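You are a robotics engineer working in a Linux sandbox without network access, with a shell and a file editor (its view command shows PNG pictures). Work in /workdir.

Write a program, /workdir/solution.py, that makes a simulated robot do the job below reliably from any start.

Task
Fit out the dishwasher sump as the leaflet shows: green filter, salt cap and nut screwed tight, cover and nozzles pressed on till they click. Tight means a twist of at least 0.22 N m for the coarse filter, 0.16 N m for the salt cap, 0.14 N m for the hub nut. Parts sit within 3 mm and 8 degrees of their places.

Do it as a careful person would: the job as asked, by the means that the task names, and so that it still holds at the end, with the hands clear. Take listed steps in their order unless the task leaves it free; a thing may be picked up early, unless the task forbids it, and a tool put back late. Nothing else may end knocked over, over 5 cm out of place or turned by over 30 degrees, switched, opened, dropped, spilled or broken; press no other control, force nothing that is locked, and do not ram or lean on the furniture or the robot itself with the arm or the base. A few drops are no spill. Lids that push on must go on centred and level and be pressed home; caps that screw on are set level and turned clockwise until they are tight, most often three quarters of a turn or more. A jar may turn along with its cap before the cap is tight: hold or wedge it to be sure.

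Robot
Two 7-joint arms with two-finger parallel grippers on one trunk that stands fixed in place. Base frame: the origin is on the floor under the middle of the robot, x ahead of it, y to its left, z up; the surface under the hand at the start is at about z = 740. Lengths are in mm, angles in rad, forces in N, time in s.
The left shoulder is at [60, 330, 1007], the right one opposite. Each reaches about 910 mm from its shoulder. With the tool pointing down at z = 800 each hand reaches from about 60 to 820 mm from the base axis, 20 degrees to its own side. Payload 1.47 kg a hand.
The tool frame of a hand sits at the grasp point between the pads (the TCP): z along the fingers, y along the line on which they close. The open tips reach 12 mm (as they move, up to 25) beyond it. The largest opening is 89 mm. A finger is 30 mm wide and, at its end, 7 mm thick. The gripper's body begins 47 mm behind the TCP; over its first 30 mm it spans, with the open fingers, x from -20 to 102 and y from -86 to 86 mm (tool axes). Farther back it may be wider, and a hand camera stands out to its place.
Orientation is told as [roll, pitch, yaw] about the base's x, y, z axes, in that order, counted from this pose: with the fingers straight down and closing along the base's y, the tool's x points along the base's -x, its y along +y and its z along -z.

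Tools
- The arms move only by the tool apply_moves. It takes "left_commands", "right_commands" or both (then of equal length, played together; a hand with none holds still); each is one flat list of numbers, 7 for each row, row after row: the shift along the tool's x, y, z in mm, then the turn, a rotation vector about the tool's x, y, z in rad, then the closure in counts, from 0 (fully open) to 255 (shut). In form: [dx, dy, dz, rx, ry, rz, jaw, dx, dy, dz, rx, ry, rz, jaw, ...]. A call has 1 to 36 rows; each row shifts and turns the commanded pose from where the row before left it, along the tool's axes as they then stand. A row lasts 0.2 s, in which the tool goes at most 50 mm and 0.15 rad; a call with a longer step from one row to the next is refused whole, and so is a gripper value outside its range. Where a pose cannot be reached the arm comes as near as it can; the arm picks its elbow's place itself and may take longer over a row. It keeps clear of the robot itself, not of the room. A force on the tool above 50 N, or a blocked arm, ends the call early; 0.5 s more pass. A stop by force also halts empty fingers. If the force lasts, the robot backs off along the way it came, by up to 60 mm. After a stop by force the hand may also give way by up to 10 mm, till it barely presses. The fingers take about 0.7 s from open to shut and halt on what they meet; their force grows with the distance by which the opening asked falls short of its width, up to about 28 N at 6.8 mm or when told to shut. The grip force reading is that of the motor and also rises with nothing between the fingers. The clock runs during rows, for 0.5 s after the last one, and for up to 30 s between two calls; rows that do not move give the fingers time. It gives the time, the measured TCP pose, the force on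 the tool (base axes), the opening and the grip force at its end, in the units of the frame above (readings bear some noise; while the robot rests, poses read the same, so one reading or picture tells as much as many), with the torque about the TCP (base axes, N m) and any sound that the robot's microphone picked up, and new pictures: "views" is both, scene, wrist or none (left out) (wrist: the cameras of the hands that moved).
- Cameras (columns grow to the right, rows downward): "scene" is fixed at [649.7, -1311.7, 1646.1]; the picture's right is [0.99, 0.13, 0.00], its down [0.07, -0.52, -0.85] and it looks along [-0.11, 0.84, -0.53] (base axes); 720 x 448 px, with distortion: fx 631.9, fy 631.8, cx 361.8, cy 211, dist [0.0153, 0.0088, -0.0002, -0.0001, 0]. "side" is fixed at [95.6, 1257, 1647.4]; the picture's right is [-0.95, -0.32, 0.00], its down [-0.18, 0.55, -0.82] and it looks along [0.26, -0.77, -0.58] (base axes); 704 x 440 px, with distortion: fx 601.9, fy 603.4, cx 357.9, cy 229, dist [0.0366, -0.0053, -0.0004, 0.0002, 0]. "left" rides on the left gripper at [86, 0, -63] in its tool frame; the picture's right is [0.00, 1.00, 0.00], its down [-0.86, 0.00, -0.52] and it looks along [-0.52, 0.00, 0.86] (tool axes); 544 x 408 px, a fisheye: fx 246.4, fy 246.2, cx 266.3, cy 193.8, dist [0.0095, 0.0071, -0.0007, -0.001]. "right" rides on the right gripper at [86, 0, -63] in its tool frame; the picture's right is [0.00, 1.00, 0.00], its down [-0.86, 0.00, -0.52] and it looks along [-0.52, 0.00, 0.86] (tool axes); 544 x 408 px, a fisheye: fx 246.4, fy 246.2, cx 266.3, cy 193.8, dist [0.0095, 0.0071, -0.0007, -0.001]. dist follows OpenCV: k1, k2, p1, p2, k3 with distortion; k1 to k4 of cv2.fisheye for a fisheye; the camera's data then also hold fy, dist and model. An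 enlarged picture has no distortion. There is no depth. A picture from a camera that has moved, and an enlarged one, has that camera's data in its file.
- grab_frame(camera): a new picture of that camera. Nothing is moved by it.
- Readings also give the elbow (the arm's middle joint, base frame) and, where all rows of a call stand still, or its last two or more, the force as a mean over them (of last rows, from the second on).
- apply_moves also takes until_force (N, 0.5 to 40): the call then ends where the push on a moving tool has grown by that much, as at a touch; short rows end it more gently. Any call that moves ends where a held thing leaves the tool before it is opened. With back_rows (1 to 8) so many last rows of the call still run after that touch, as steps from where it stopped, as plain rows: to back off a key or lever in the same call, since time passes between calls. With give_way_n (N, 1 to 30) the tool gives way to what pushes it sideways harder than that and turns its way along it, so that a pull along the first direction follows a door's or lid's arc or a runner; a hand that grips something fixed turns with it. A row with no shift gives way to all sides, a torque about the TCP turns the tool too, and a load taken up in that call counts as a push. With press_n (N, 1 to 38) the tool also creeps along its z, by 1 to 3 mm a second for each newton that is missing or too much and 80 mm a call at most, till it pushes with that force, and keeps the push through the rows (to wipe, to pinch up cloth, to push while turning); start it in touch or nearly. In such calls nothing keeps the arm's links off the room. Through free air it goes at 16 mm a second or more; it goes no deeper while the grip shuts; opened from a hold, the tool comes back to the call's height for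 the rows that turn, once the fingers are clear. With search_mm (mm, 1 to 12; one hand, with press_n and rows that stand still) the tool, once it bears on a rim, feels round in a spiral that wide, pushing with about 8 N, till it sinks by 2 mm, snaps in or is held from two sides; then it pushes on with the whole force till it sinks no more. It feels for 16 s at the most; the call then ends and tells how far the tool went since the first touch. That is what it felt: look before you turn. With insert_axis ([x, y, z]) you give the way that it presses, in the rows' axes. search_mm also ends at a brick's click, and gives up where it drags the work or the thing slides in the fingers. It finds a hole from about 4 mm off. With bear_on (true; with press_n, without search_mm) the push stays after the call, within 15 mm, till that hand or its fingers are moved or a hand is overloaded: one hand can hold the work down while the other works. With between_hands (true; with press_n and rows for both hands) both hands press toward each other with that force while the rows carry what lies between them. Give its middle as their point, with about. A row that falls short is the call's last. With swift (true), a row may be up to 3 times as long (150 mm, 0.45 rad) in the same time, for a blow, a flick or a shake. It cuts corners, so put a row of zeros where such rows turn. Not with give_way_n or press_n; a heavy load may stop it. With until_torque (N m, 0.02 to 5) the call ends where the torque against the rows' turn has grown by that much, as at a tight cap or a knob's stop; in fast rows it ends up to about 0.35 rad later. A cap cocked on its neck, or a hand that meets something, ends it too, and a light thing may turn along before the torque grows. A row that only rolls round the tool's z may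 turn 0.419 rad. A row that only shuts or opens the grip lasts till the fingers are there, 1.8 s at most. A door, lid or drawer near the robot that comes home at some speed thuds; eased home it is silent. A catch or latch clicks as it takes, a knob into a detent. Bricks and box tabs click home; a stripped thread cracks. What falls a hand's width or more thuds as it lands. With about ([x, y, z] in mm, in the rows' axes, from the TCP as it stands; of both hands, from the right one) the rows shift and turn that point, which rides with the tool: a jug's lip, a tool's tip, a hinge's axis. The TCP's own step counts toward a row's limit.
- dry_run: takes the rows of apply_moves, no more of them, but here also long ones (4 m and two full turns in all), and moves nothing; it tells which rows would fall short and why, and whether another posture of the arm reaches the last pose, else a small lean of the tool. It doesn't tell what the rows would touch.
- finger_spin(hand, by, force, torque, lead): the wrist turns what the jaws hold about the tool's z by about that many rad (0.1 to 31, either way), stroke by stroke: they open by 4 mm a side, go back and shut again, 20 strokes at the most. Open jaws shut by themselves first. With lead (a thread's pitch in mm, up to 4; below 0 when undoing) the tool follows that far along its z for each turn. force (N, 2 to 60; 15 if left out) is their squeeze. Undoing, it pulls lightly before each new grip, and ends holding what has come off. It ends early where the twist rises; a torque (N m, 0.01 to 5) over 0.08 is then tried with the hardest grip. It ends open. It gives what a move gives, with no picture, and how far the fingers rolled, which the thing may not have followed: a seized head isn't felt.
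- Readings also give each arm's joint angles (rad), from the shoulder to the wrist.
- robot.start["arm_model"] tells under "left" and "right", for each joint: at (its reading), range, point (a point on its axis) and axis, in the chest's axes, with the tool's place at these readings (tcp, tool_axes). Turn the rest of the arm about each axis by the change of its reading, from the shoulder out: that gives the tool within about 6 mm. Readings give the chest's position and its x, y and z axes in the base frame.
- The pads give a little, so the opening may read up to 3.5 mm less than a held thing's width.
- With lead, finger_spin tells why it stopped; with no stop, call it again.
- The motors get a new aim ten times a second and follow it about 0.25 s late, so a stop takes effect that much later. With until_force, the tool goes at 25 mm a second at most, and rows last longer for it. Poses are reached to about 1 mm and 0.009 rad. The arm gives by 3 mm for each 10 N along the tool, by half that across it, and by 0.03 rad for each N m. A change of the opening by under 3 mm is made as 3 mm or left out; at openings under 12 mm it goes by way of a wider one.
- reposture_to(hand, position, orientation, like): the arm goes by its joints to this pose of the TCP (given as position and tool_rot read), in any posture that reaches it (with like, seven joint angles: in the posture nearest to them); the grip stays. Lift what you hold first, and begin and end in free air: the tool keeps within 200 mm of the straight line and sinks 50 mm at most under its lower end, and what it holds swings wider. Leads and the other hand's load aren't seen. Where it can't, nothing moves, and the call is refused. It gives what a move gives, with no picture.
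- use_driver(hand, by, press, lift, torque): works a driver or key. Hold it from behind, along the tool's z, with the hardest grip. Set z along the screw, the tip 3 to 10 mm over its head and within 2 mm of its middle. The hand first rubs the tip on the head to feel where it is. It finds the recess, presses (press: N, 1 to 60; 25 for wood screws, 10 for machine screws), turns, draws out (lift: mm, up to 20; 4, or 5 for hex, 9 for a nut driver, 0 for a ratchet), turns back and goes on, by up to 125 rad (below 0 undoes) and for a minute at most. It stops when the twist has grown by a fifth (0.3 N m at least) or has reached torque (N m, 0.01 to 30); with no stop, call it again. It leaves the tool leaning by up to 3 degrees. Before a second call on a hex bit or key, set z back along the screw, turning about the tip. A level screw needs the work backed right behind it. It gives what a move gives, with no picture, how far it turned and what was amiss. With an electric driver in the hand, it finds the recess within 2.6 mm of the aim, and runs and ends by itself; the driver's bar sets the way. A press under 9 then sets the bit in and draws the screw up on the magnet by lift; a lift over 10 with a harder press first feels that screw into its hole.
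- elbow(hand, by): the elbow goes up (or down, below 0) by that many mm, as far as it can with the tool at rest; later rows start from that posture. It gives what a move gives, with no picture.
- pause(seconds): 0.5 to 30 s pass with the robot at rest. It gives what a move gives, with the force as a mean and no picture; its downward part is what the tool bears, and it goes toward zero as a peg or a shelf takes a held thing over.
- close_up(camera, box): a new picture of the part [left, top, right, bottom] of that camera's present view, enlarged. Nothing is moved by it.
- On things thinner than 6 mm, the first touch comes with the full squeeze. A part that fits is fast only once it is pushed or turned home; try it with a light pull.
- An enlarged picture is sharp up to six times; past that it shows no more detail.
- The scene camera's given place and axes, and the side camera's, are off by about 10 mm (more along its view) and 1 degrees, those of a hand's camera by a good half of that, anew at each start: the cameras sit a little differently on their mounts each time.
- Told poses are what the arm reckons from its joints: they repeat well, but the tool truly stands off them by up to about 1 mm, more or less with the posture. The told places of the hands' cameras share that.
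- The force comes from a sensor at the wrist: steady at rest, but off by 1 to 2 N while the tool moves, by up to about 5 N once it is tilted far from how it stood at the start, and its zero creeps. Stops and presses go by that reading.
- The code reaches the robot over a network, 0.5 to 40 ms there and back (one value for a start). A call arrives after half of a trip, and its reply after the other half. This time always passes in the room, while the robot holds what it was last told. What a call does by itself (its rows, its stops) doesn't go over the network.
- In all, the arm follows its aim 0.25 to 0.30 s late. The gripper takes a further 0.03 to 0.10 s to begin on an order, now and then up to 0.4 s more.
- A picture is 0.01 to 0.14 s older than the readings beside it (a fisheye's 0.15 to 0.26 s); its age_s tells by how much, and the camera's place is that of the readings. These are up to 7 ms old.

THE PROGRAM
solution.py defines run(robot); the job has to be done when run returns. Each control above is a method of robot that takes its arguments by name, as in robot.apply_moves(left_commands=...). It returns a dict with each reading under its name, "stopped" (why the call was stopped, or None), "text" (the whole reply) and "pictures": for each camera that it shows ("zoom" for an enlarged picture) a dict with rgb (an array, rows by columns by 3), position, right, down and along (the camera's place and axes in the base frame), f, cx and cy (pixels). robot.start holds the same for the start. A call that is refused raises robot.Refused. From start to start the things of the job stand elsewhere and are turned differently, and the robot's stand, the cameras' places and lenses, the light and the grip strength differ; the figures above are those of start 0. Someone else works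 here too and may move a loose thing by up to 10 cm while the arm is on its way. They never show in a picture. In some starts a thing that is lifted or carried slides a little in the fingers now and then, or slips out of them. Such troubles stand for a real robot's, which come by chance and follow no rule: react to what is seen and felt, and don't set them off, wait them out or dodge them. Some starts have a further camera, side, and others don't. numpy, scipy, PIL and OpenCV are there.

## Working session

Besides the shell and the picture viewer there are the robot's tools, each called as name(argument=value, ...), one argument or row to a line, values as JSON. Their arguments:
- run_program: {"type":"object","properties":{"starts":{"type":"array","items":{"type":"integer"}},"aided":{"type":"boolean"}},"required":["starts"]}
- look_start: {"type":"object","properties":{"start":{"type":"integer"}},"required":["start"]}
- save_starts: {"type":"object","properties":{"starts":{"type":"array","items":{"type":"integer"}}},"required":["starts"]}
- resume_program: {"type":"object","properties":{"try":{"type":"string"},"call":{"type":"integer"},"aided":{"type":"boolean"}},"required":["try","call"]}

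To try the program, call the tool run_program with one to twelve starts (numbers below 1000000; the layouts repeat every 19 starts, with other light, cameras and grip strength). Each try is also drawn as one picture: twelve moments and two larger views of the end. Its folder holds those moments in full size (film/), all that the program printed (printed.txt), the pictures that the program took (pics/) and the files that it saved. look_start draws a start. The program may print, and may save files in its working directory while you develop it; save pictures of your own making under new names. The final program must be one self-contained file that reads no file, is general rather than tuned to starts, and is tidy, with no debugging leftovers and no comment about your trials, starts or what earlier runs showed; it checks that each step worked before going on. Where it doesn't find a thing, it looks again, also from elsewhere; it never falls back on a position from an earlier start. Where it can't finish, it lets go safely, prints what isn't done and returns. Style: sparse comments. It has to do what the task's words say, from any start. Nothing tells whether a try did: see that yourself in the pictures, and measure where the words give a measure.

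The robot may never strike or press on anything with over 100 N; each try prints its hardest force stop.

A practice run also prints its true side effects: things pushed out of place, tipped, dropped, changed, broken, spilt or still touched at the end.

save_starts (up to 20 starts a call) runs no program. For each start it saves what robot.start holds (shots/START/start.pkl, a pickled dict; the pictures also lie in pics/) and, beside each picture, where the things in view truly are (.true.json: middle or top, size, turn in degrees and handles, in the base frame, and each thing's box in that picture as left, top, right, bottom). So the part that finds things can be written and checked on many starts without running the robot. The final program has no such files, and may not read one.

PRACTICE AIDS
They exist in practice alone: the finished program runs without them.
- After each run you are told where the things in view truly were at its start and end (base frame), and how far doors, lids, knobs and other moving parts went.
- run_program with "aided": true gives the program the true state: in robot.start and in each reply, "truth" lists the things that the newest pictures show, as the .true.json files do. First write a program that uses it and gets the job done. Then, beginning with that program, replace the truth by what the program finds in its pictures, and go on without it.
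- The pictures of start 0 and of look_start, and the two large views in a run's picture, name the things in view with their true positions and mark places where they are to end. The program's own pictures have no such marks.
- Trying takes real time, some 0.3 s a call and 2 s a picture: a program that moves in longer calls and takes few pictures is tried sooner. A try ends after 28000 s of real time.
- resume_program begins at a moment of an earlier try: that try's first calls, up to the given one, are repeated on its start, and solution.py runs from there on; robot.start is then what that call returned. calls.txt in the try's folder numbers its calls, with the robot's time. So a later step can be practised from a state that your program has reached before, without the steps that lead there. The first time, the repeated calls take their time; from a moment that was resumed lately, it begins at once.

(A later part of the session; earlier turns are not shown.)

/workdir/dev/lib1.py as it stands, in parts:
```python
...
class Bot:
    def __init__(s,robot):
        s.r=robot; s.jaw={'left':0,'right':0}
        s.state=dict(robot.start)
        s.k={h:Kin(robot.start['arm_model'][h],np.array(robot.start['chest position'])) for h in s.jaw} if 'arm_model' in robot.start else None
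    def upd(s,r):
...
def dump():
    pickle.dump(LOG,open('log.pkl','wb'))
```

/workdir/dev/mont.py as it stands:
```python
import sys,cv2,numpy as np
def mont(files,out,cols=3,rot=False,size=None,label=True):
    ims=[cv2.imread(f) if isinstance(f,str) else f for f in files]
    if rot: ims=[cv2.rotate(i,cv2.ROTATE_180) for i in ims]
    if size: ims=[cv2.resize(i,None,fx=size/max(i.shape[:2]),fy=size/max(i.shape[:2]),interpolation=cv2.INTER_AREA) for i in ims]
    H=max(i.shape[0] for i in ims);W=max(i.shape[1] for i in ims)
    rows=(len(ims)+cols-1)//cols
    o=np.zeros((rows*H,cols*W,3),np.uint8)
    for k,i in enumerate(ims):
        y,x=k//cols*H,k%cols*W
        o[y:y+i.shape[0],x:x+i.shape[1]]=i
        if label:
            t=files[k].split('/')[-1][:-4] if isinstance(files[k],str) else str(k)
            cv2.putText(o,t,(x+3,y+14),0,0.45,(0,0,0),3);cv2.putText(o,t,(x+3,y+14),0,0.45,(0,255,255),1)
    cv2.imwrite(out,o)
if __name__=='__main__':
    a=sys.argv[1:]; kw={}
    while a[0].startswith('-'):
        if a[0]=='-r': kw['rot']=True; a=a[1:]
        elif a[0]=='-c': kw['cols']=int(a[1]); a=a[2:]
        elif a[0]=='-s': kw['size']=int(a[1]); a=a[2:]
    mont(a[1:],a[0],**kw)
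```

View /tmp/a.png

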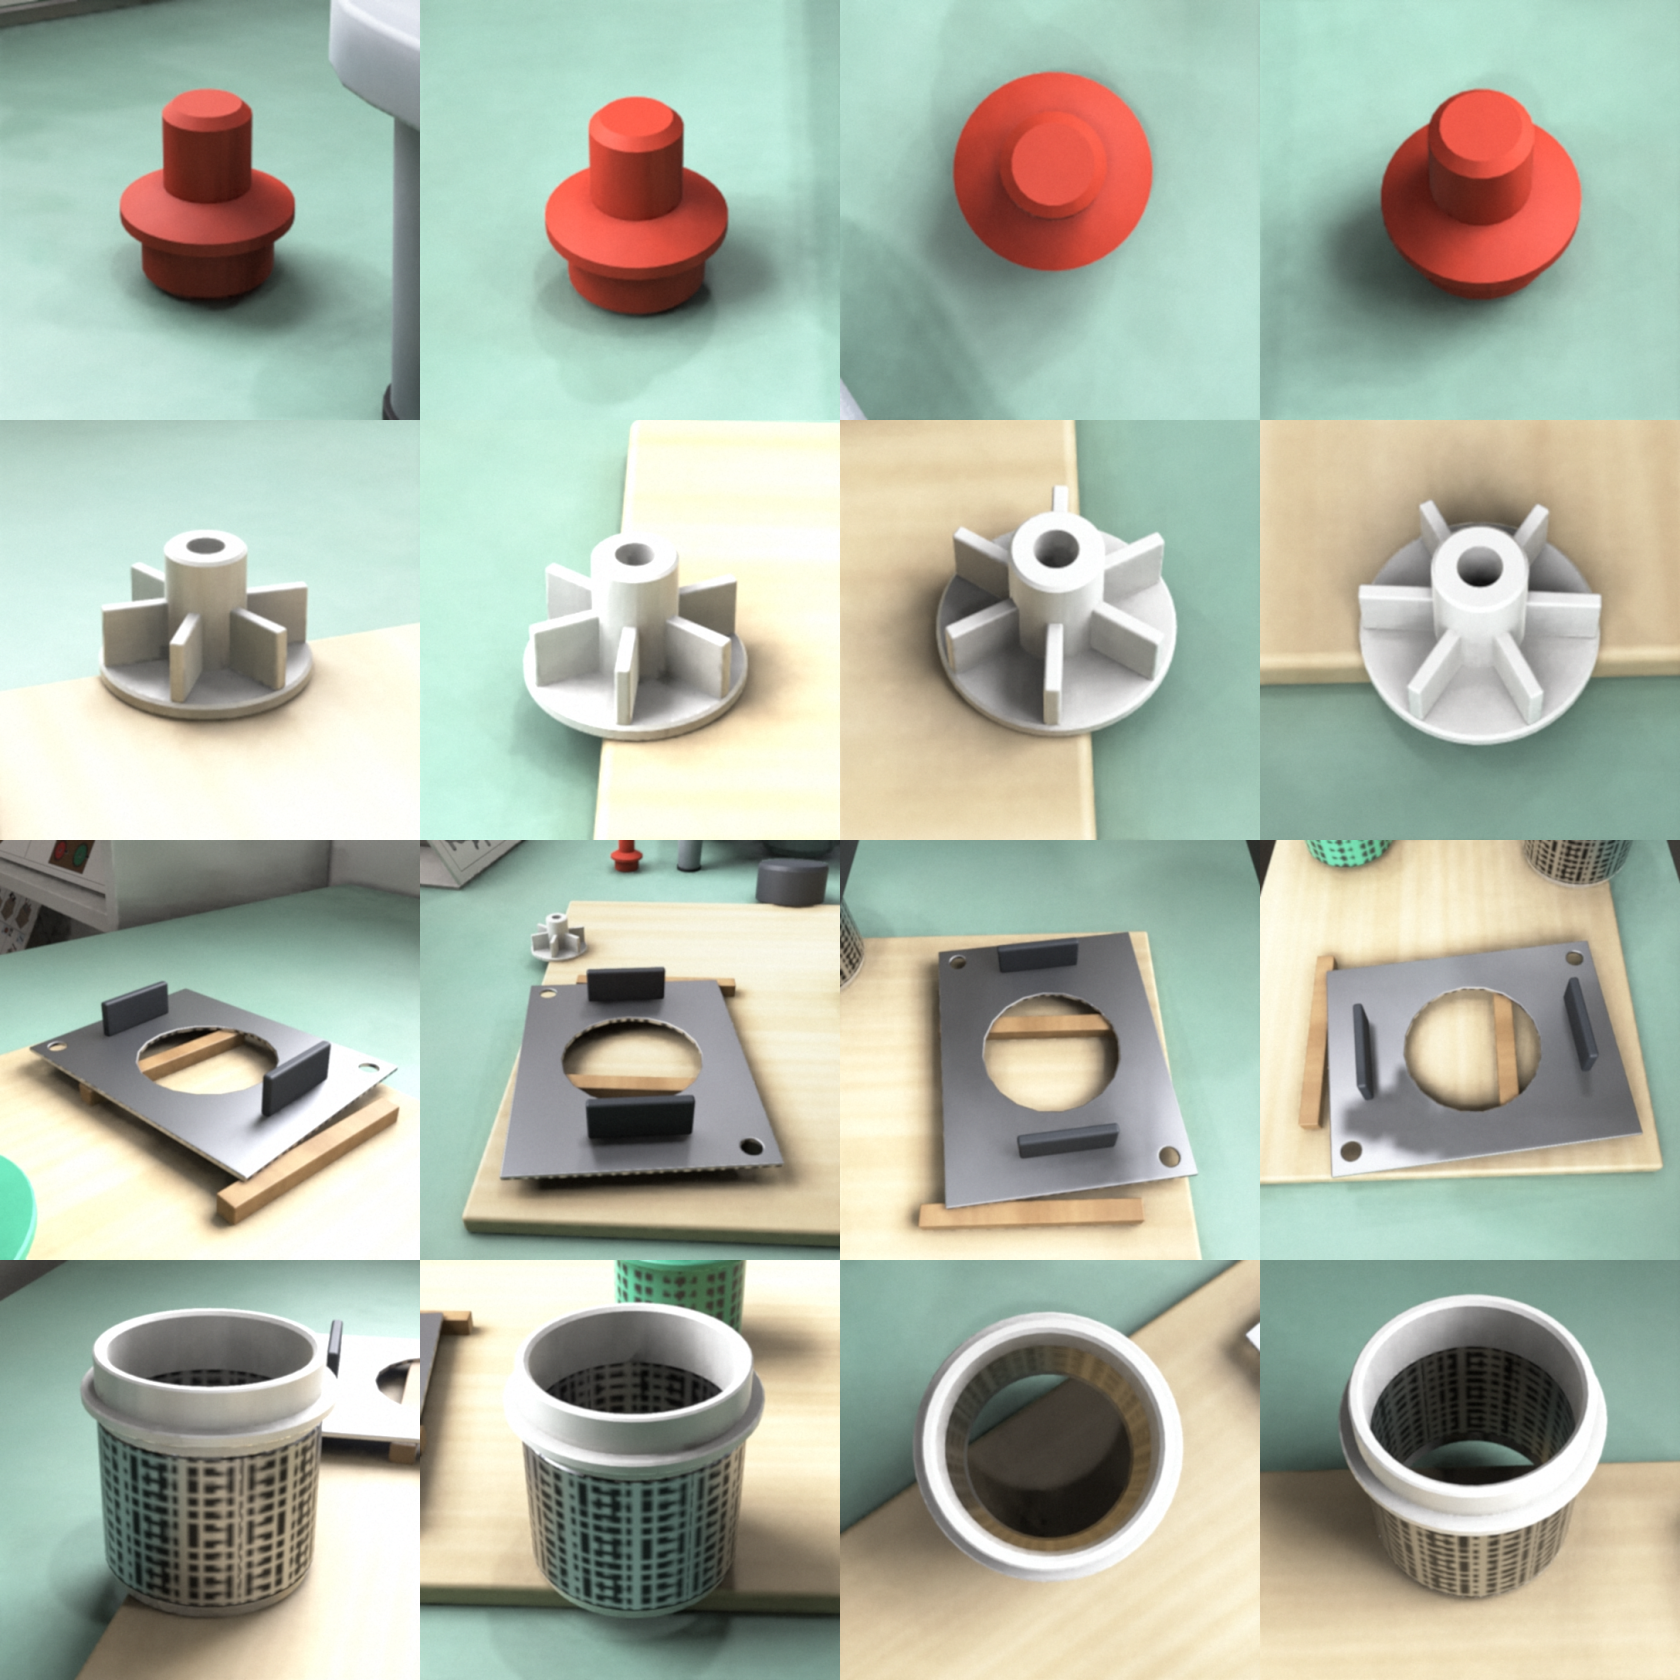

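View /tmp/b.png

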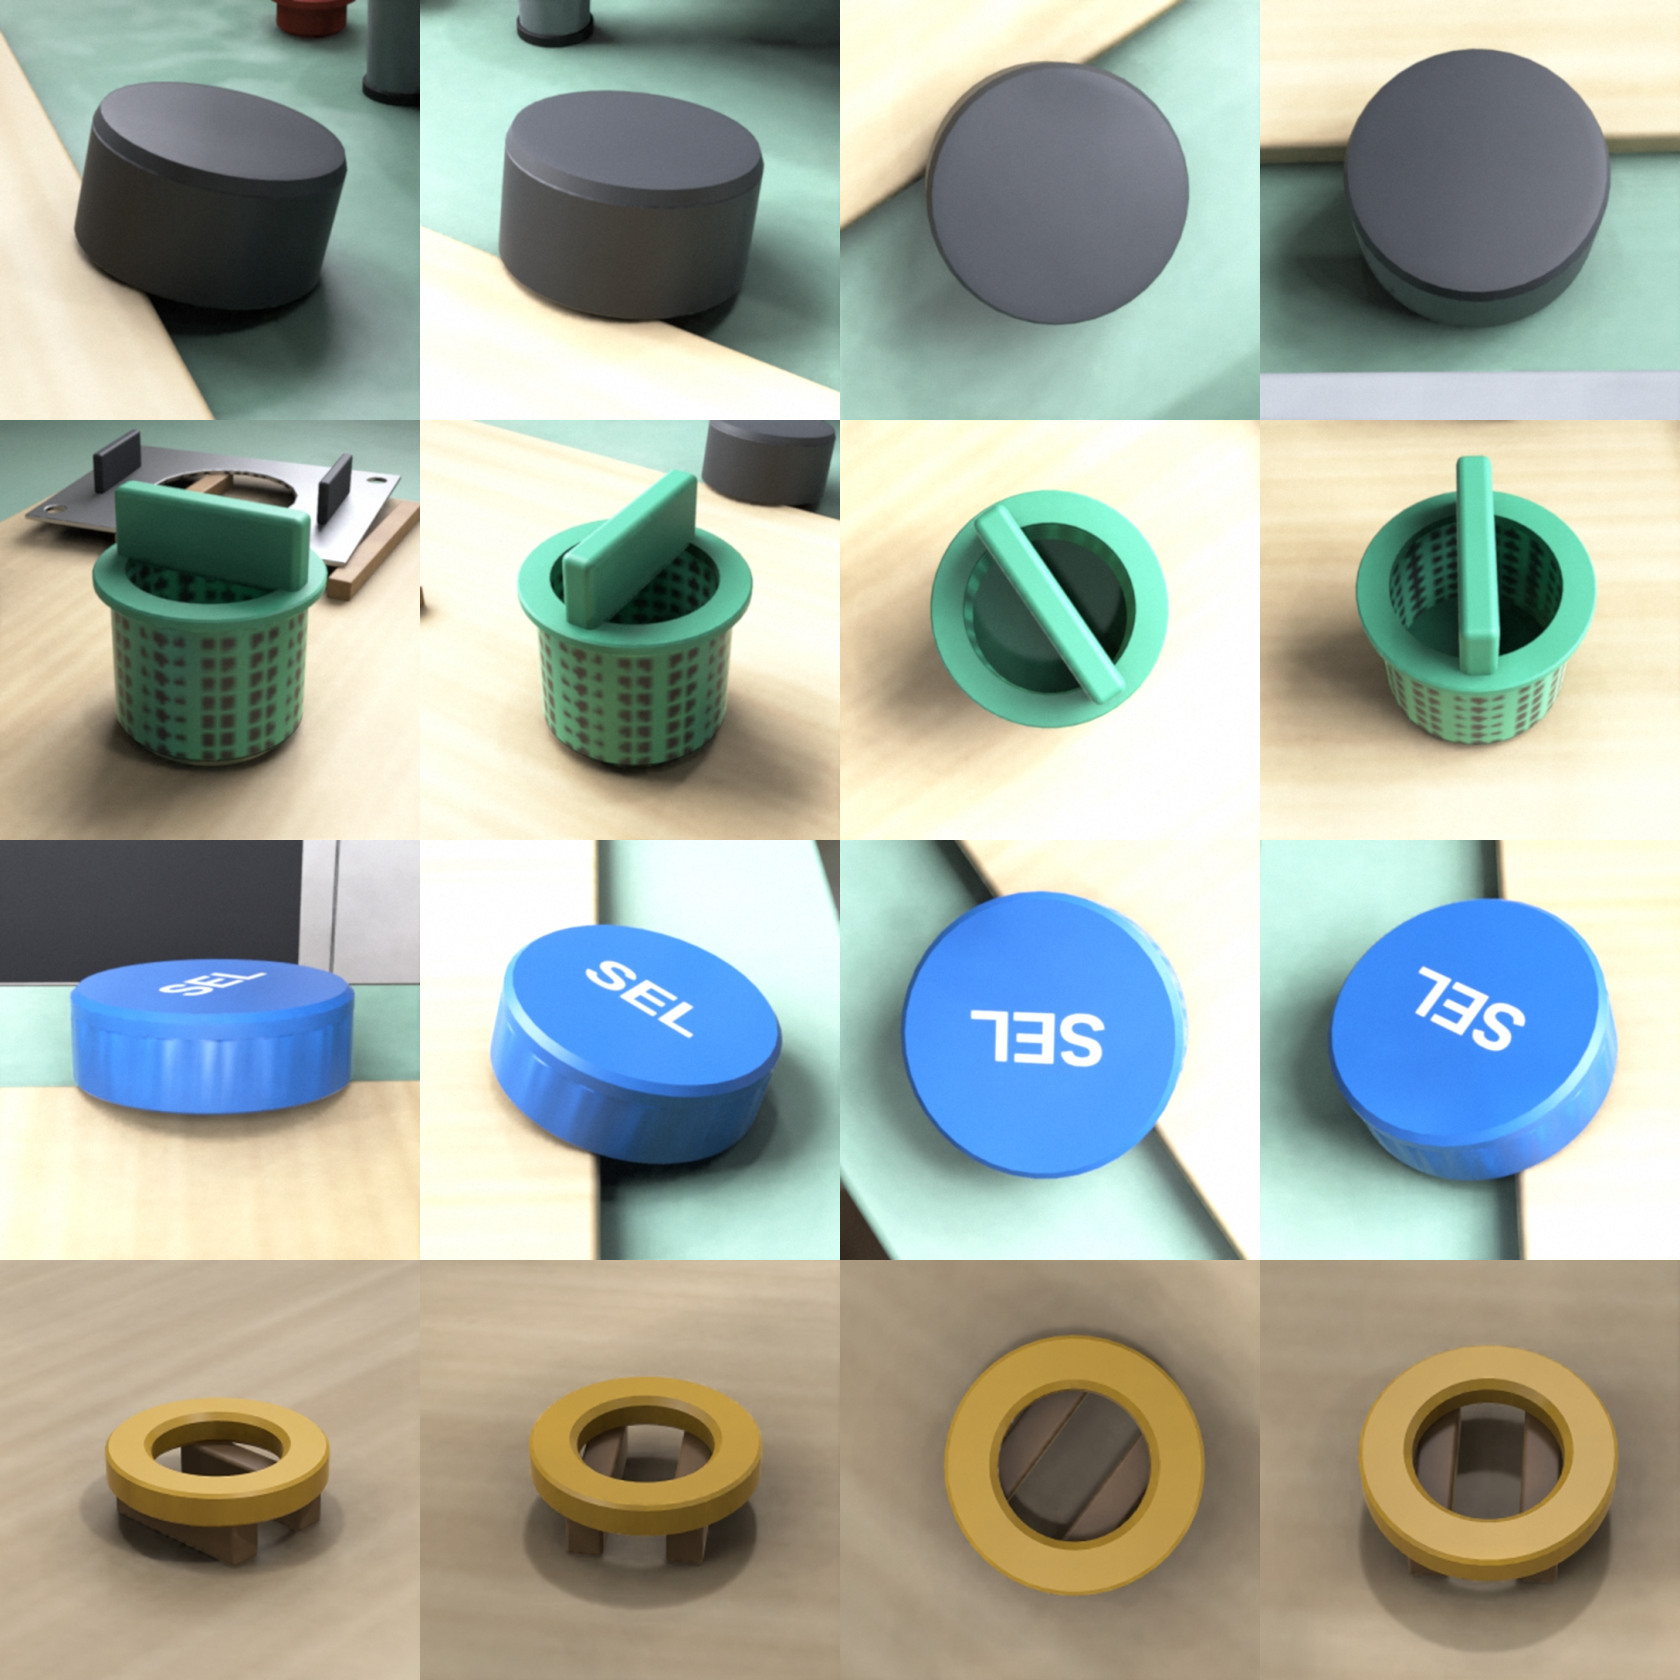

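View /tmp/c.png

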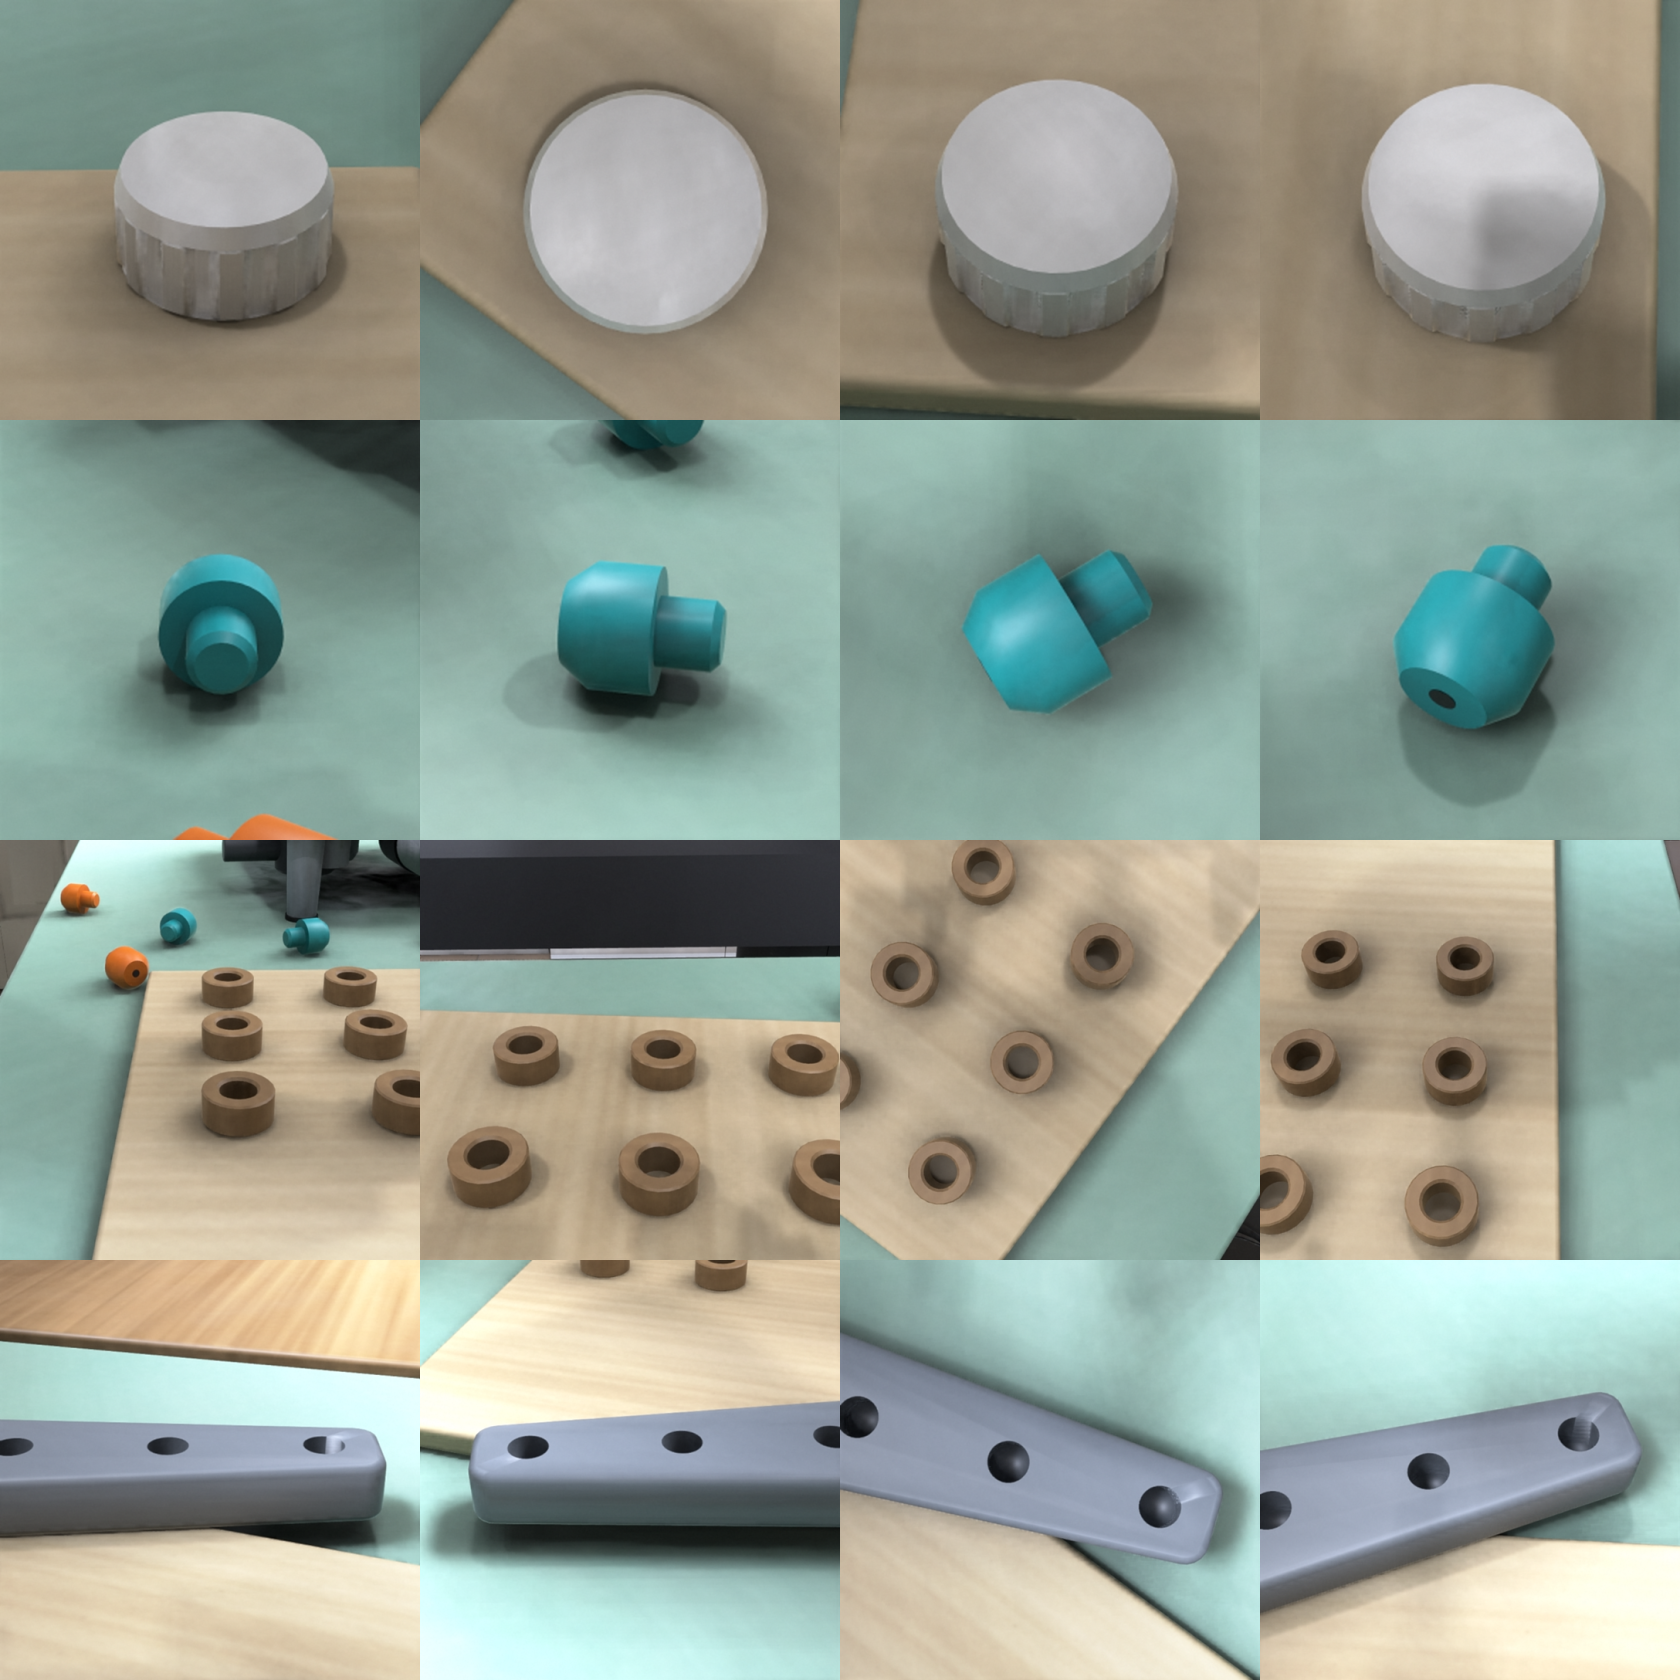

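```bash
mkdir -p /workdir/src; cd /workdir; cat > src/a_geom.py <<'E'
import itertools

import cv2
import numpy as np
from scipy.spatial.transform import Rotation

X, Y, Z = np.eye(3)
DOWN = np.diag([-1.0, 1.0, -1.0])


def unit(v):
    v = np.asarray(v, float)
    return v / (np.linalg.norm(v, axis=-1, keepdims=True) + 1e-12)


def norm(v):
    return float(np.linalg.norm(v))


def turn(v):
    return cv2.Rodrigues(np.asarray(v, float))[0]


def turn_of(R):
    return Rotation.from_matrix(R).as_rotvec()


def angle(a, b):
    return float(np.arccos(np.clip(unit(a) @ unit(b), -1, 1)))


def swing(a, b):
    """The shortest rotation that takes direction a to direction b."""
    axis = np.cross(a, b)
    if norm(axis) < 1e-9:
        axis = np.cross(a, X if abs(a[0]) < 0.9 else Y)
    return turn(unit(axis) * angle(a, b))


def heading(a):
    return np.array([np.cos(a), np.sin(a), 0.0])


def wrap(a, period=2 * np.pi):
    return (a + period / 2) % period - period / 2


class Pose:
    def __init__(self, p=(0, 0, 0), R=None):
        self.p = np.array(p, float)
        self.R = np.eye(3) if R is None else np.array(R, float)

    def __matmul__(self, other):
        return Pose(self(other.p), self.R @ other.R)

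    def __call__(self, points):
        return np.asarray(points, float) @ self.R.T + self.p

    def __add__(self, shift):
        return Pose(self.p + shift, self.R)

    def local(self, points):
        return (np.asarray(points, float) - self.p) @ self.R

    def inv(self):
        return Pose(-self.R.T @ self.p, self.R.T)

    def turned(self, R, about):
        return Pose(about + R @ (self.p - about), R @ self.R)

    @property
    def axis(self):
        return self.R[:, 2]

    @property
    def yaw(self):
        return float(np.arctan2(self.R[1, 0], self.R[0, 0]))


def polygon_distance(corners, u, v):
    """Signed distance of the points (u, v) from a polygon, negative inside."""
    nearest = np.full(u.shape, np.inf)
    inside = np.zeros(u.shape, bool)
    for (au, av), (bu, bv) in zip(corners, np.roll(corners, -1, 0)):
        du, dv, pu, pv = bu - au, bv - av, u - au, v - av
        if dv:
            inside ^= ((av > v) != (bv > v)) & (pu < pv * du / dv)
        t = np.clip((pu * du + pv * dv) / (du * du + dv * dv + 1e-12), 0, 1)
        nearest = np.minimum(nearest, (pu - t * du) ** 2 + (pv - t * dv) ** 2)
    return np.where(inside, -1, 1) * np.sqrt(nearest)


def segment(a, b, step):
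    a, b = np.asarray(a, float), np.asarray(b, float)
    n = max(1, int(norm(b - a) / step + 0.37))
    return a + np.outer((np.arange(n) + 0.5) / n, b - a), np.tile(unit(b - a), (n, 1))


def circle(at, r, step):
    a = np.linspace(0, 2 * np.pi, max(10, int(2 * np.pi * r / step)), endpoint=False)
    ring = np.c_[np.cos(a), np.sin(a), 0 * a]
    return np.asarray(at, float) + r * ring, np.cross(Z, ring)


class Turned:
    """A solid of revolution, from its (radius, height) outline; `dull` corners show no edge."""

    def __init__(self, outline, at=(0, 0, 0), dull=()):
        self.outline, self.at, self.dull = np.array(outline, float), np.array(at, float), dull
        self.section = self.outline.copy()
        if self.outline[0, 0] == 0:
            self.section = np.r_[self.outline[1:-1], self.outline[-2:0:-1] * [-1, 1]]

    def distance(self, points):
        q = points - self.at
        return polygon_distance(self.section, np.hypot(q[..., 0], q[..., 1]), q[..., 2])

    def creases(self, step):
        return [circle(self.at + z * Z, r, step) for i, (r, z) in enumerate(self.outline)
                if r > 0 and i not in self.dull]

    def limbs(self, eye, step):
        e = eye - self.at
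        found = []
        for (r1, z1), (r2, z2) in zip(self.outline, self.outline[1:]):
            if z2 - z1 < 1.5 or min(r1, r2) == 0:
                continue
            c = (r1 + (r2 - r1) / (z2 - z1) * (e[2] - z1)) / (np.hypot(e[0], e[1]) + 1e-9)
            for side in (-1, 1) if abs(c) < 0.97 else ():
                u = heading(np.arctan2(e[1], e[0]) + side * np.arccos(c))
                found.append(segment(self.at + r1 * u + z1 * Z, self.at + r2 * u + z2 * Z, step / 2))
        return found


class Slab:
    """A polygon extruded along z; `bevel` draws its edges in as rounding does."""

    def __init__(self, outline, bottom, top, bevel=0.0, posts=True):
        self.outline, self.bottom, self.top = np.array(outline, float), bottom, top
        self.bevel, self.posts = bevel, posts

    def distance(self, points):
        side = polygon_distance(self.outline, points[..., 0], points[..., 1])
        flat = np.maximum(self.bottom - points[..., 2], points[..., 2] - self.top)
        return np.hypot(np.maximum(side, 0), np.maximum(flat, 0)) + np.minimum(np.maximum(side, flat), 0)

    def creases(self, step):
        found = []
        for a, b in zip(self.outline, np.roll(self.outline, -1, 0)):
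            found += [segment([*a, z], [*b, z], step) for z in (self.bottom, self.top)]
            if self.posts and self.top - self.bottom > 3:
                found.append(segment([*a, self.bottom], [*a, self.top], step))
        return found

    def limbs(self, eye, step):
        return []


def block(centre, size, bottom, top, yaw=0.0):
    corners = np.array([[-1, -1], [1, -1], [1, 1], [-1, 1]]) * np.array(size) / 2 + centre
    return Slab(corners @ turn(yaw * Z)[:2, :2].T, bottom, top)


def bore(x, y, r, bottom, top):
    return Turned([(0, bottom), (r, bottom), (r, top), (0, top)], (x, y, 0))


class Shape:
    """Solids less round holes, with the edges that a camera sees of them."""

    def __init__(self, solids, holes=(), step=2.0):
        self.solids, self.holes, self.step = solids, holes, step
        lines = [line for solid in solids for line in solid.creases(step)]
        lines += [circle((x, y, top), r, step / 2) for x, y, r, _, top in holes]
        self.points, self.tangents = (np.concatenate(part) for part in zip(*lines))
        self.centre = (self.points.min(0) + self.points.max(0)) / 2
        self.radius = float(np.linalg.norm(self.points - self.centre, axis=1).max())

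    def distance(self, points):
        d = np.min([solid.distance(points) for solid in self.solids], 0)
        for x, y, r, bottom, top in self.holes:
            cut = np.maximum(np.hypot(points[..., 0] - x, points[..., 1] - y) - r,
                             np.maximum(bottom - points[..., 2], points[..., 2] - top - 1))
            d = np.maximum(d, -cut)
        return d

    def edges(self, eye):
        lines = [(self.points, self.tangents)]
        lines += [line for solid in self.solids for line in solid.limbs(eye, self.step)]
        return tuple(np.concatenate(part) for part in zip(*lines))

    def hides(self, points, eye):
        """Which points lie behind this shape; all in the shape's own frame."""
        rays = unit(eye - points)
        reach = np.linalg.norm(eye - points, axis=1)
        t = np.full(len(points), 0.5)
        hidden = np.zeros(len(points), bool)
        live = np.arange(len(points))
        for _ in range(24):
            d = self.distance(points[live] + t[live, None] * rays[live])
            hidden[live[d < -0.08]] = True
            t[live] += np.maximum(d, 0.3 + 0.2 * np.minimum(t[live], 5))
            live = live[(d >= -0.08) & (t[live] < reach[live]) & (d < 2 * self.radius + 200)]
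            if not len(live):
                break
        return hidden
E
cat > dev/geo.py <<'E'
# dev: parametrised geometry fitting
import sys,pickle
sys.path.insert(0,'/workdir/src'); sys.path.insert(0,'/workdir/dev')
from a_geom import *
from mont import mont
np.set_printoptions(precision=2,suppress=True,linewidth=200)
CAM_P=np.array([86.,0,-63]); CAM_A=unit([-0.5165,0,0.8563])
MOUNT=Pose(CAM_P,np.c_[Y,np.cross(CAM_A,Y),CAM_A])
class V:
    def __init__(s,e,fix):
        z=e['pic']; s.e=e; s.h=e['h']; s.fix=fix
        Rc=Rotation.from_matrix(np.c_[z['right'],z['down'],z['along']]).as_matrix()
        s.tool=Pose(e['p'],Rc@MOUNT.R.T)
        s.told=Pose(z['position'],Rc)
        s.f=z['f']; s.c=np.array([z['cx'],z['cy']]); s.rgb=z['rgb']
        s.img=cv2.GaussianBlur(np.sqrt(z['rgb'].astype(np.float32)+8)*16,(0,0),0.8)
        s.own=Pose()
    @property
    def cam(s): return s.own@s.tool@MOUNT@s.fix[s.h]
    def proj(s,P):
        q=s.cam.local(P); return s.f*s.fix.get(s.h+'f',1)*q[...,:2]/q[...,2:]+s.c
    def back(s,u,z):
        d=s.cam.R@np.r_[(np.array(u)-s.c)/s.f,1]; return s.cam.p+d*(z-s.cam.p[2])/d[2]
def match(v,P,T,sig):
    u=v.proj(P); t=unit(v.proj(P+0.01*T)-u); n=np.c_[t[:,1],-t[:,0]]
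    G=np.stack([((v.proj(P+0.01*e)-u)*n).sum(1)/0.01 for e in np.eye(3)],1)
    sc=np.linalg.norm(G,axis=1)
    K=int(min(60,max(4,2.5*sig*sc.mean()))); ks=np.arange(-K-1,K+2)
    prof=0
    for o in (-2,0,2):
        m=(u[:,None]+ks[None,:,None]*n[:,None]+o*t[:,None]).astype(np.float32)
        prof=prof+cv2.remap(v.img,m,None,cv2.INTER_LINEAR,borderMode=cv2.BORDER_REPLICATE)/3
    g=np.linalg.norm(prof[:,2:]-prof[:,:-2],axis=2)/2
    pk=(g[:,1:-1]>=g[:,:-2])&(g[:,1:-1]>g[:,2:])
    off=0.5*(g[:,:-2]-g[:,2:])/np.minimum(g[:,:-2]-2*g[:,1:-1]+g[:,2:],-1e-6)
    d=(ks[2:-2]+np.clip(off,-.5,.5))/sc[:,None]; gg=g[:,1:-1]
    st=gg**2/(gg**2+16)*pk
    s=st*np.exp(-d**2/2/sig**2)
    k=s.argmax(1); i=np.arange(len(P))
    ok=(u>5).all(1)&(u<np.array(v.img.shape[1::-1])-5).all(1)
    return d[i,k],s[i,k]*ok,G/sc[:,None]
def draw(v,shape,pose,zoom=1):
    im=cv2.resize(v.rgb[:,:,::-1],None,fx=zoom,fy=zoom,interpolation=cv2.INTER_CUBIC)
    eye=pose.local(v.cam.p); P,T=shape.edges(eye); P=P[~shape.hides(P,eye)]
    for u in v.proj(pose(P)): cv2.circle(im,tuple(int(x) for x in ((u+0.5)*zoom-0.5)*16),14,(255,0,255),-1,cv2.LINE_AA,4)
    return im
def fitgeo(make,par,pose,views,sigs=(3,2,1.2,0.8,0.5,0.4,0.3,0.3,0.3),free=None,dof=(0,1,2,3,4,5),cam=False,own=0,foc=False,prior=1.0):
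    par=dict(par); par0=dict(par); names=[k for k in par if free is None or k in free]
    hands=sorted({v.h for v in views}) if cam else []
    for sig in sigs:
        sh=make(**par); var=[make(**{**par,k:par[k]+1e-5}) for k in names]
        N=6+len(names)+7*len(hands)+6*len(views)*bool(own); H=np.zeros((N,N)); b=np.zeros(N); res=[];ws=[]
        for iv,v in enumerate(views):
            eye=pose.local(v.cam.p); P,T=sh.edges(eye); vis=~sh.hides(P,eye)&(np.abs((unit(P-eye)*T).sum(1))<0.95)
            W=pose(P[vis]); d,w,g=match(v,W,T[vis]@pose.R.T,sig)
            J=np.zeros((len(d),N)); c=pose(sh.centre)
            J[:,:3]=g; J[:,3:6]=np.cross(W-c,g)
            for i,s2 in enumerate(var):
                P2=s2.edges(eye)[0]
                if P2.shape==P.shape: J[:,6+i]=(((P2-P)[vis]/1e-5)@pose.R.T*g).sum(1)
            o=6+len(names)
            if cam:
                k=o+7*hands.index(v.h); gl=g@v.cam.R; q=v.cam.local(W)
                J[:,k:k+3]=-gl; J[:,k+3:k+6]=-np.cross(q,gl)
                if foc: J[:,k+6]=(gl[:,:2]*q[:,:2]).sum(1)
            if own:
                k=o+7*len(hands)+6*iv; J[:,k:k+3]=-g; J[:,k+3:k+6]=-np.cross(W-v.tool.p,g)
                lam=np.r_[[1/own**2]*3,[1/(own/400)**2]*3]*0.3
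                H[range(k,k+6),range(k,k+6)]+=lam; b[k:k+6]-=lam*np.r_[v.own(v.tool.p)-v.tool.p,turn_of(v.own.R)]
            H+=J.T@(J*w[:,None]); b+=J.T@(w*d); res.append(d);ws.append(w)
        for i in range(6):
            H[i,i]+=1e-3 if i in dof else 1e12
        for i,k in enumerate(names):
            lam=prior*(1+30*sig**2 if sig>0.6 else 1)
            H[6+i,6+i]+=lam; b[6+i]-=prior*(par[k]-par0[k])*0.2
        H+=1e-6*np.eye(N)
        x=np.linalg.solve(H,b)
        pose=pose.turned(turn(x[3:6]),c)+x[:3]
        for i,k in enumerate(names): par[k]+=x[6+i]
        for i,h in enumerate(hands):
            k=o+7*i; fx=views[0].fix; fx[h]=fx[h]@Pose(x[k:k+3],turn(x[k+3:k+6])); fx[h+'f']=fx.get(h+'f',1)+x[k+6]
        if own:
            for iv,v in enumerate(views):
                k=o+7*len(hands)+6*iv; v.own=(Pose().turned(turn(x[k+3:k+6]),v.tool.p)+x[k:k+3])@v.own
    d=np.concatenate(res);w=np.concatenate(ws)
    print('score %.3f rms %.3f'%(w.mean(),np.sqrt((w*d*d).sum()/w.sum())),'pose',pose.p,'axis',pose.axis,'yaw %.2f'%np.degrees(pose.yaw))
    return par,pose
def show(par): print({k:round(float(x),2) for k,x in par.items()})
E
cat > /tmp/t.py <<'E'
from geo import *
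fix={'left':Pose(),'right':Pose()}
L=pickle.load(open('/workdir/runs/005_start0/log.pkl','rb'))
v=V(L[1],fix); print(v.cam.p-v.told.p)
for n,u,z in [('well',(749,215),797),('welledge',(788,215),797),('valve',(544,174),797),('valveedge',(559,174),797),('pump',(621,173),805),('pe',(650,173),805),('salt',(556,313),810),('se',(591,313),810),('tower',(673,348),871),('te',(690,348),871),('pin1',(825,161),805),('pin2',(678,268),805),('c1',(500,126),797),('c2',(846,372),797)]:
    print(n,v.back((np.array(u)-[450,0])*544/450,z))
E
PYTHONPATH=dev python3 /tmp/t.py
```

```text
Traceback (most recent call last):
  File "/tmp/t.py", line 1, in <module>
    from geo import *
  File "/workdir/dev/geo.py", line 4, in <module>
    from a_geom import *
  File "/workdir/src/a_geom.py", line 3, in <module>
    import cv2
ModuleNotFoundError: No module named 'cv2'
```

```bash
cd /workdir; echo $PYTHONPATH; cat > py <<'E'
#!/bin/bash
PYTHONPATH=$PYTHONPATH:/workdir/dev:/workdir OMP_NUM_THREADS=1 OPENBLAS_NUM_THREADS=1 exec python3 "$@"
E
chmod +x py; ./py /tmp/t.py
```

```text
[-0.76 -0.78 -0.32]
well [506.83 159.37 797.  ]
welledge [506.73 185.63 797.  ]
valve [480.    21.88 797.  ]
valveedge [479.95  31.9  797.  ]
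pump [479.7  74.3 805. ]
pe [479.61  93.19 805.  ]
salt [570.75  32.59 810.  ]
se [570.67  55.29 810.  ]
tower [574.24 108.82 871.  ]
te [574.22 117.57 871.  ]
pin1 [471.31 207.21 805.  ]
pin2 [541.77 111.7  805.  ]
c1 [448.34  -7.07 797.  ]
c2 [613.95 227.03 797.  ]
```

```bash
cd /workdir; cat > dev/g_sump.py <<'E'
from geo import *
def rrect(a,b,r,n=4):
    return [(sx*(a-r)+r*np.cos(t),sy*(b-r)+r*np.sin(t)) for k,(sx,sy) in enumerate([(1,1),(-1,1),(-1,-1),(1,-1)]) for t in k*np.pi/2+np.linspace(0,np.pi/2,n)]
def make(D,a,b,wx,wy,wr,vx,vy,vr,px,py,pro,pri,ph,sh,sr,sx,sy,sro,sri,sz,tx,ty,tr0,tr1,th,ur,uh,ax,ay,bx,by,qh,qr):
    pin=lambda x,y: Turned([(0,D-1),(qr,D-1),(qr,D+qh-1.2),(qr-1.2,D+qh),(0,D+qh)],(x,y,0))
    return Shape([Slab(rrect(a,b,16),D-10,D,posts=False),
      Turned([(pri,D-1),(pro,D-1),(pro,D+ph),(pri,D+ph)],(px,py,0)),
      Turned([(0,D-1),(sr,D-1),(sr,D+sh-.7),(sr-.7,D+sh),(0,D+sh)],(px,py,0)),
      Turned([(sri,D-1),(sro,D-1),(sro,D+sz-1),(sro-1,D+sz),(sri,D+sz)],(sx,sy,0)),
      Turned([(0,D),(tr0,D),(tr1,th),(ur,th),(ur,uh-1.5),(ur-1.5,uh),(0,uh)],(tx,ty,0)),pin(ax,ay),pin(bx,by)],
      [(wx,wy,wr,5,D),(vx,vy,vr,D-12,D)],step=2.5)
par=dict(D=46,a=123,b=86,wx=-51,wy=-25,wr=27.3,vx=91,vy=-53,vr=10.5,px=37,py=-53,pro=20,pri=17.5,ph=9,sh=15,sr=2.5,sx=80,sy=41,sro=24.5,sri=20,sz=13,tx=0,ty=43,tr0=21,tr1=16,th=98,ur=9,uh=131,ax=-101,ay=-62,bx=-2,by=11,qh=9,qr=3)
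if __name__=='__main__':
    fix={'left':Pose(),'right':Pose()}
    L=pickle.load(open('/workdir/runs/005_start0/log.pkl','rb'))
    vs=[V(e,fix) for e in L if e['tag']=='sump']
    pose=Pose((531,110,740),turn(-np.pi/2*Z))
    par,pose=fitgeo(make,par,pose,vs[:11],sigs=(6,5,4,3,3,2,2),free=['D','th','uh'],dof=(0,1,5),cam=True)
    show(par)
    par,pose=fitgeo(make,par,pose,vs,sigs=(2,2,2,1.5,1.5,1,1,1,.7,.7,.5,.5,.5),dof=(0,1,5),cam=True,prior=0.05)
    show(par); print(fix['left'].p,np.degrees(turn_of(fix['left'].R)))
    pickle.dump((par,pose,fix),open('/tmp/sump.pkl','wb'))
    mont([draw(vs[i],make(**par),pose) for i in (0,1,5,11,17,20)],'/tmp/m.png',3)
E
time ./py dev/g_sump.py
```

```text
score 0.532 rms 1.303 pose [529.58 112.88 740.  ] axis [ 0. -0.  1.] yaw -85.56
{'D': 49.38, 'a': 123.0, 'b': 86.0, 'wx': -51.0, 'wy': -25.0, 'wr': 27.3, 'vx': 91.0, 'vy': -53.0, 'vr': 10.5, 'px': 37.0, 'py': -53.0, 'pro': 20.0, 'pri': 17.5, 'ph': 9.0, 'sh': 15.0, 'sr': 2.5, 'sx': 80.0, 'sy': 41.0, 'sro': 24.5, 'sri': 20.0, 'sz': 13.0, 'tx': 0.0, 'ty': 43.0, 'tr0': 21.0, 'tr1': 16.0, 'th': 98.46, 'ur': 9.0, 'uh': 130.22, 'ax': -101.0, 'ay': -62.0, 'bx': -2.0, 'by': 11.0, 'qh': 9.0, 'qr': 3.0}
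score 0.231 rms 0.410 pose [528.53 111.1  740.  ] axis [ 0. -0.  1.] yaw -89.22
{'D': 58.44, 'a': 124.61, 'b': 89.73, 'wx': -54.92, 'wy': -25.11, 'wr': 27.86, 'vx': 92.21, 'vy': -55.43, 'vr': 10.2, 'px': 36.42, 'py': -54.72, 'pro': 18.89, 'pri': 18.61, 'ph': 4.46, 'sh': 11.62, 'sr': 1.8, 'sx': 82.73, 'sy': 42.27, 'sro': 24.41, 'sri': 19.9, 'sz': 4.12, 'tx': 0.12, 'ty': 47.9, 'tr0': 19.81, 'tr1': 16.09, 'th': 98.65, 'ur': 9.27, 'uh': 129.94, 'ax': -105.26, 'ay': -62.36, 'bx': -2.47, 'by': 11.46, 'qh': 2.16, 'qr': 2.11}
[ 0.02 -2.18 -0.64] [ 0.55  0.27 -0.58]
real	0m21.260s
user	0m21.138s
sys	0m0.136s
```

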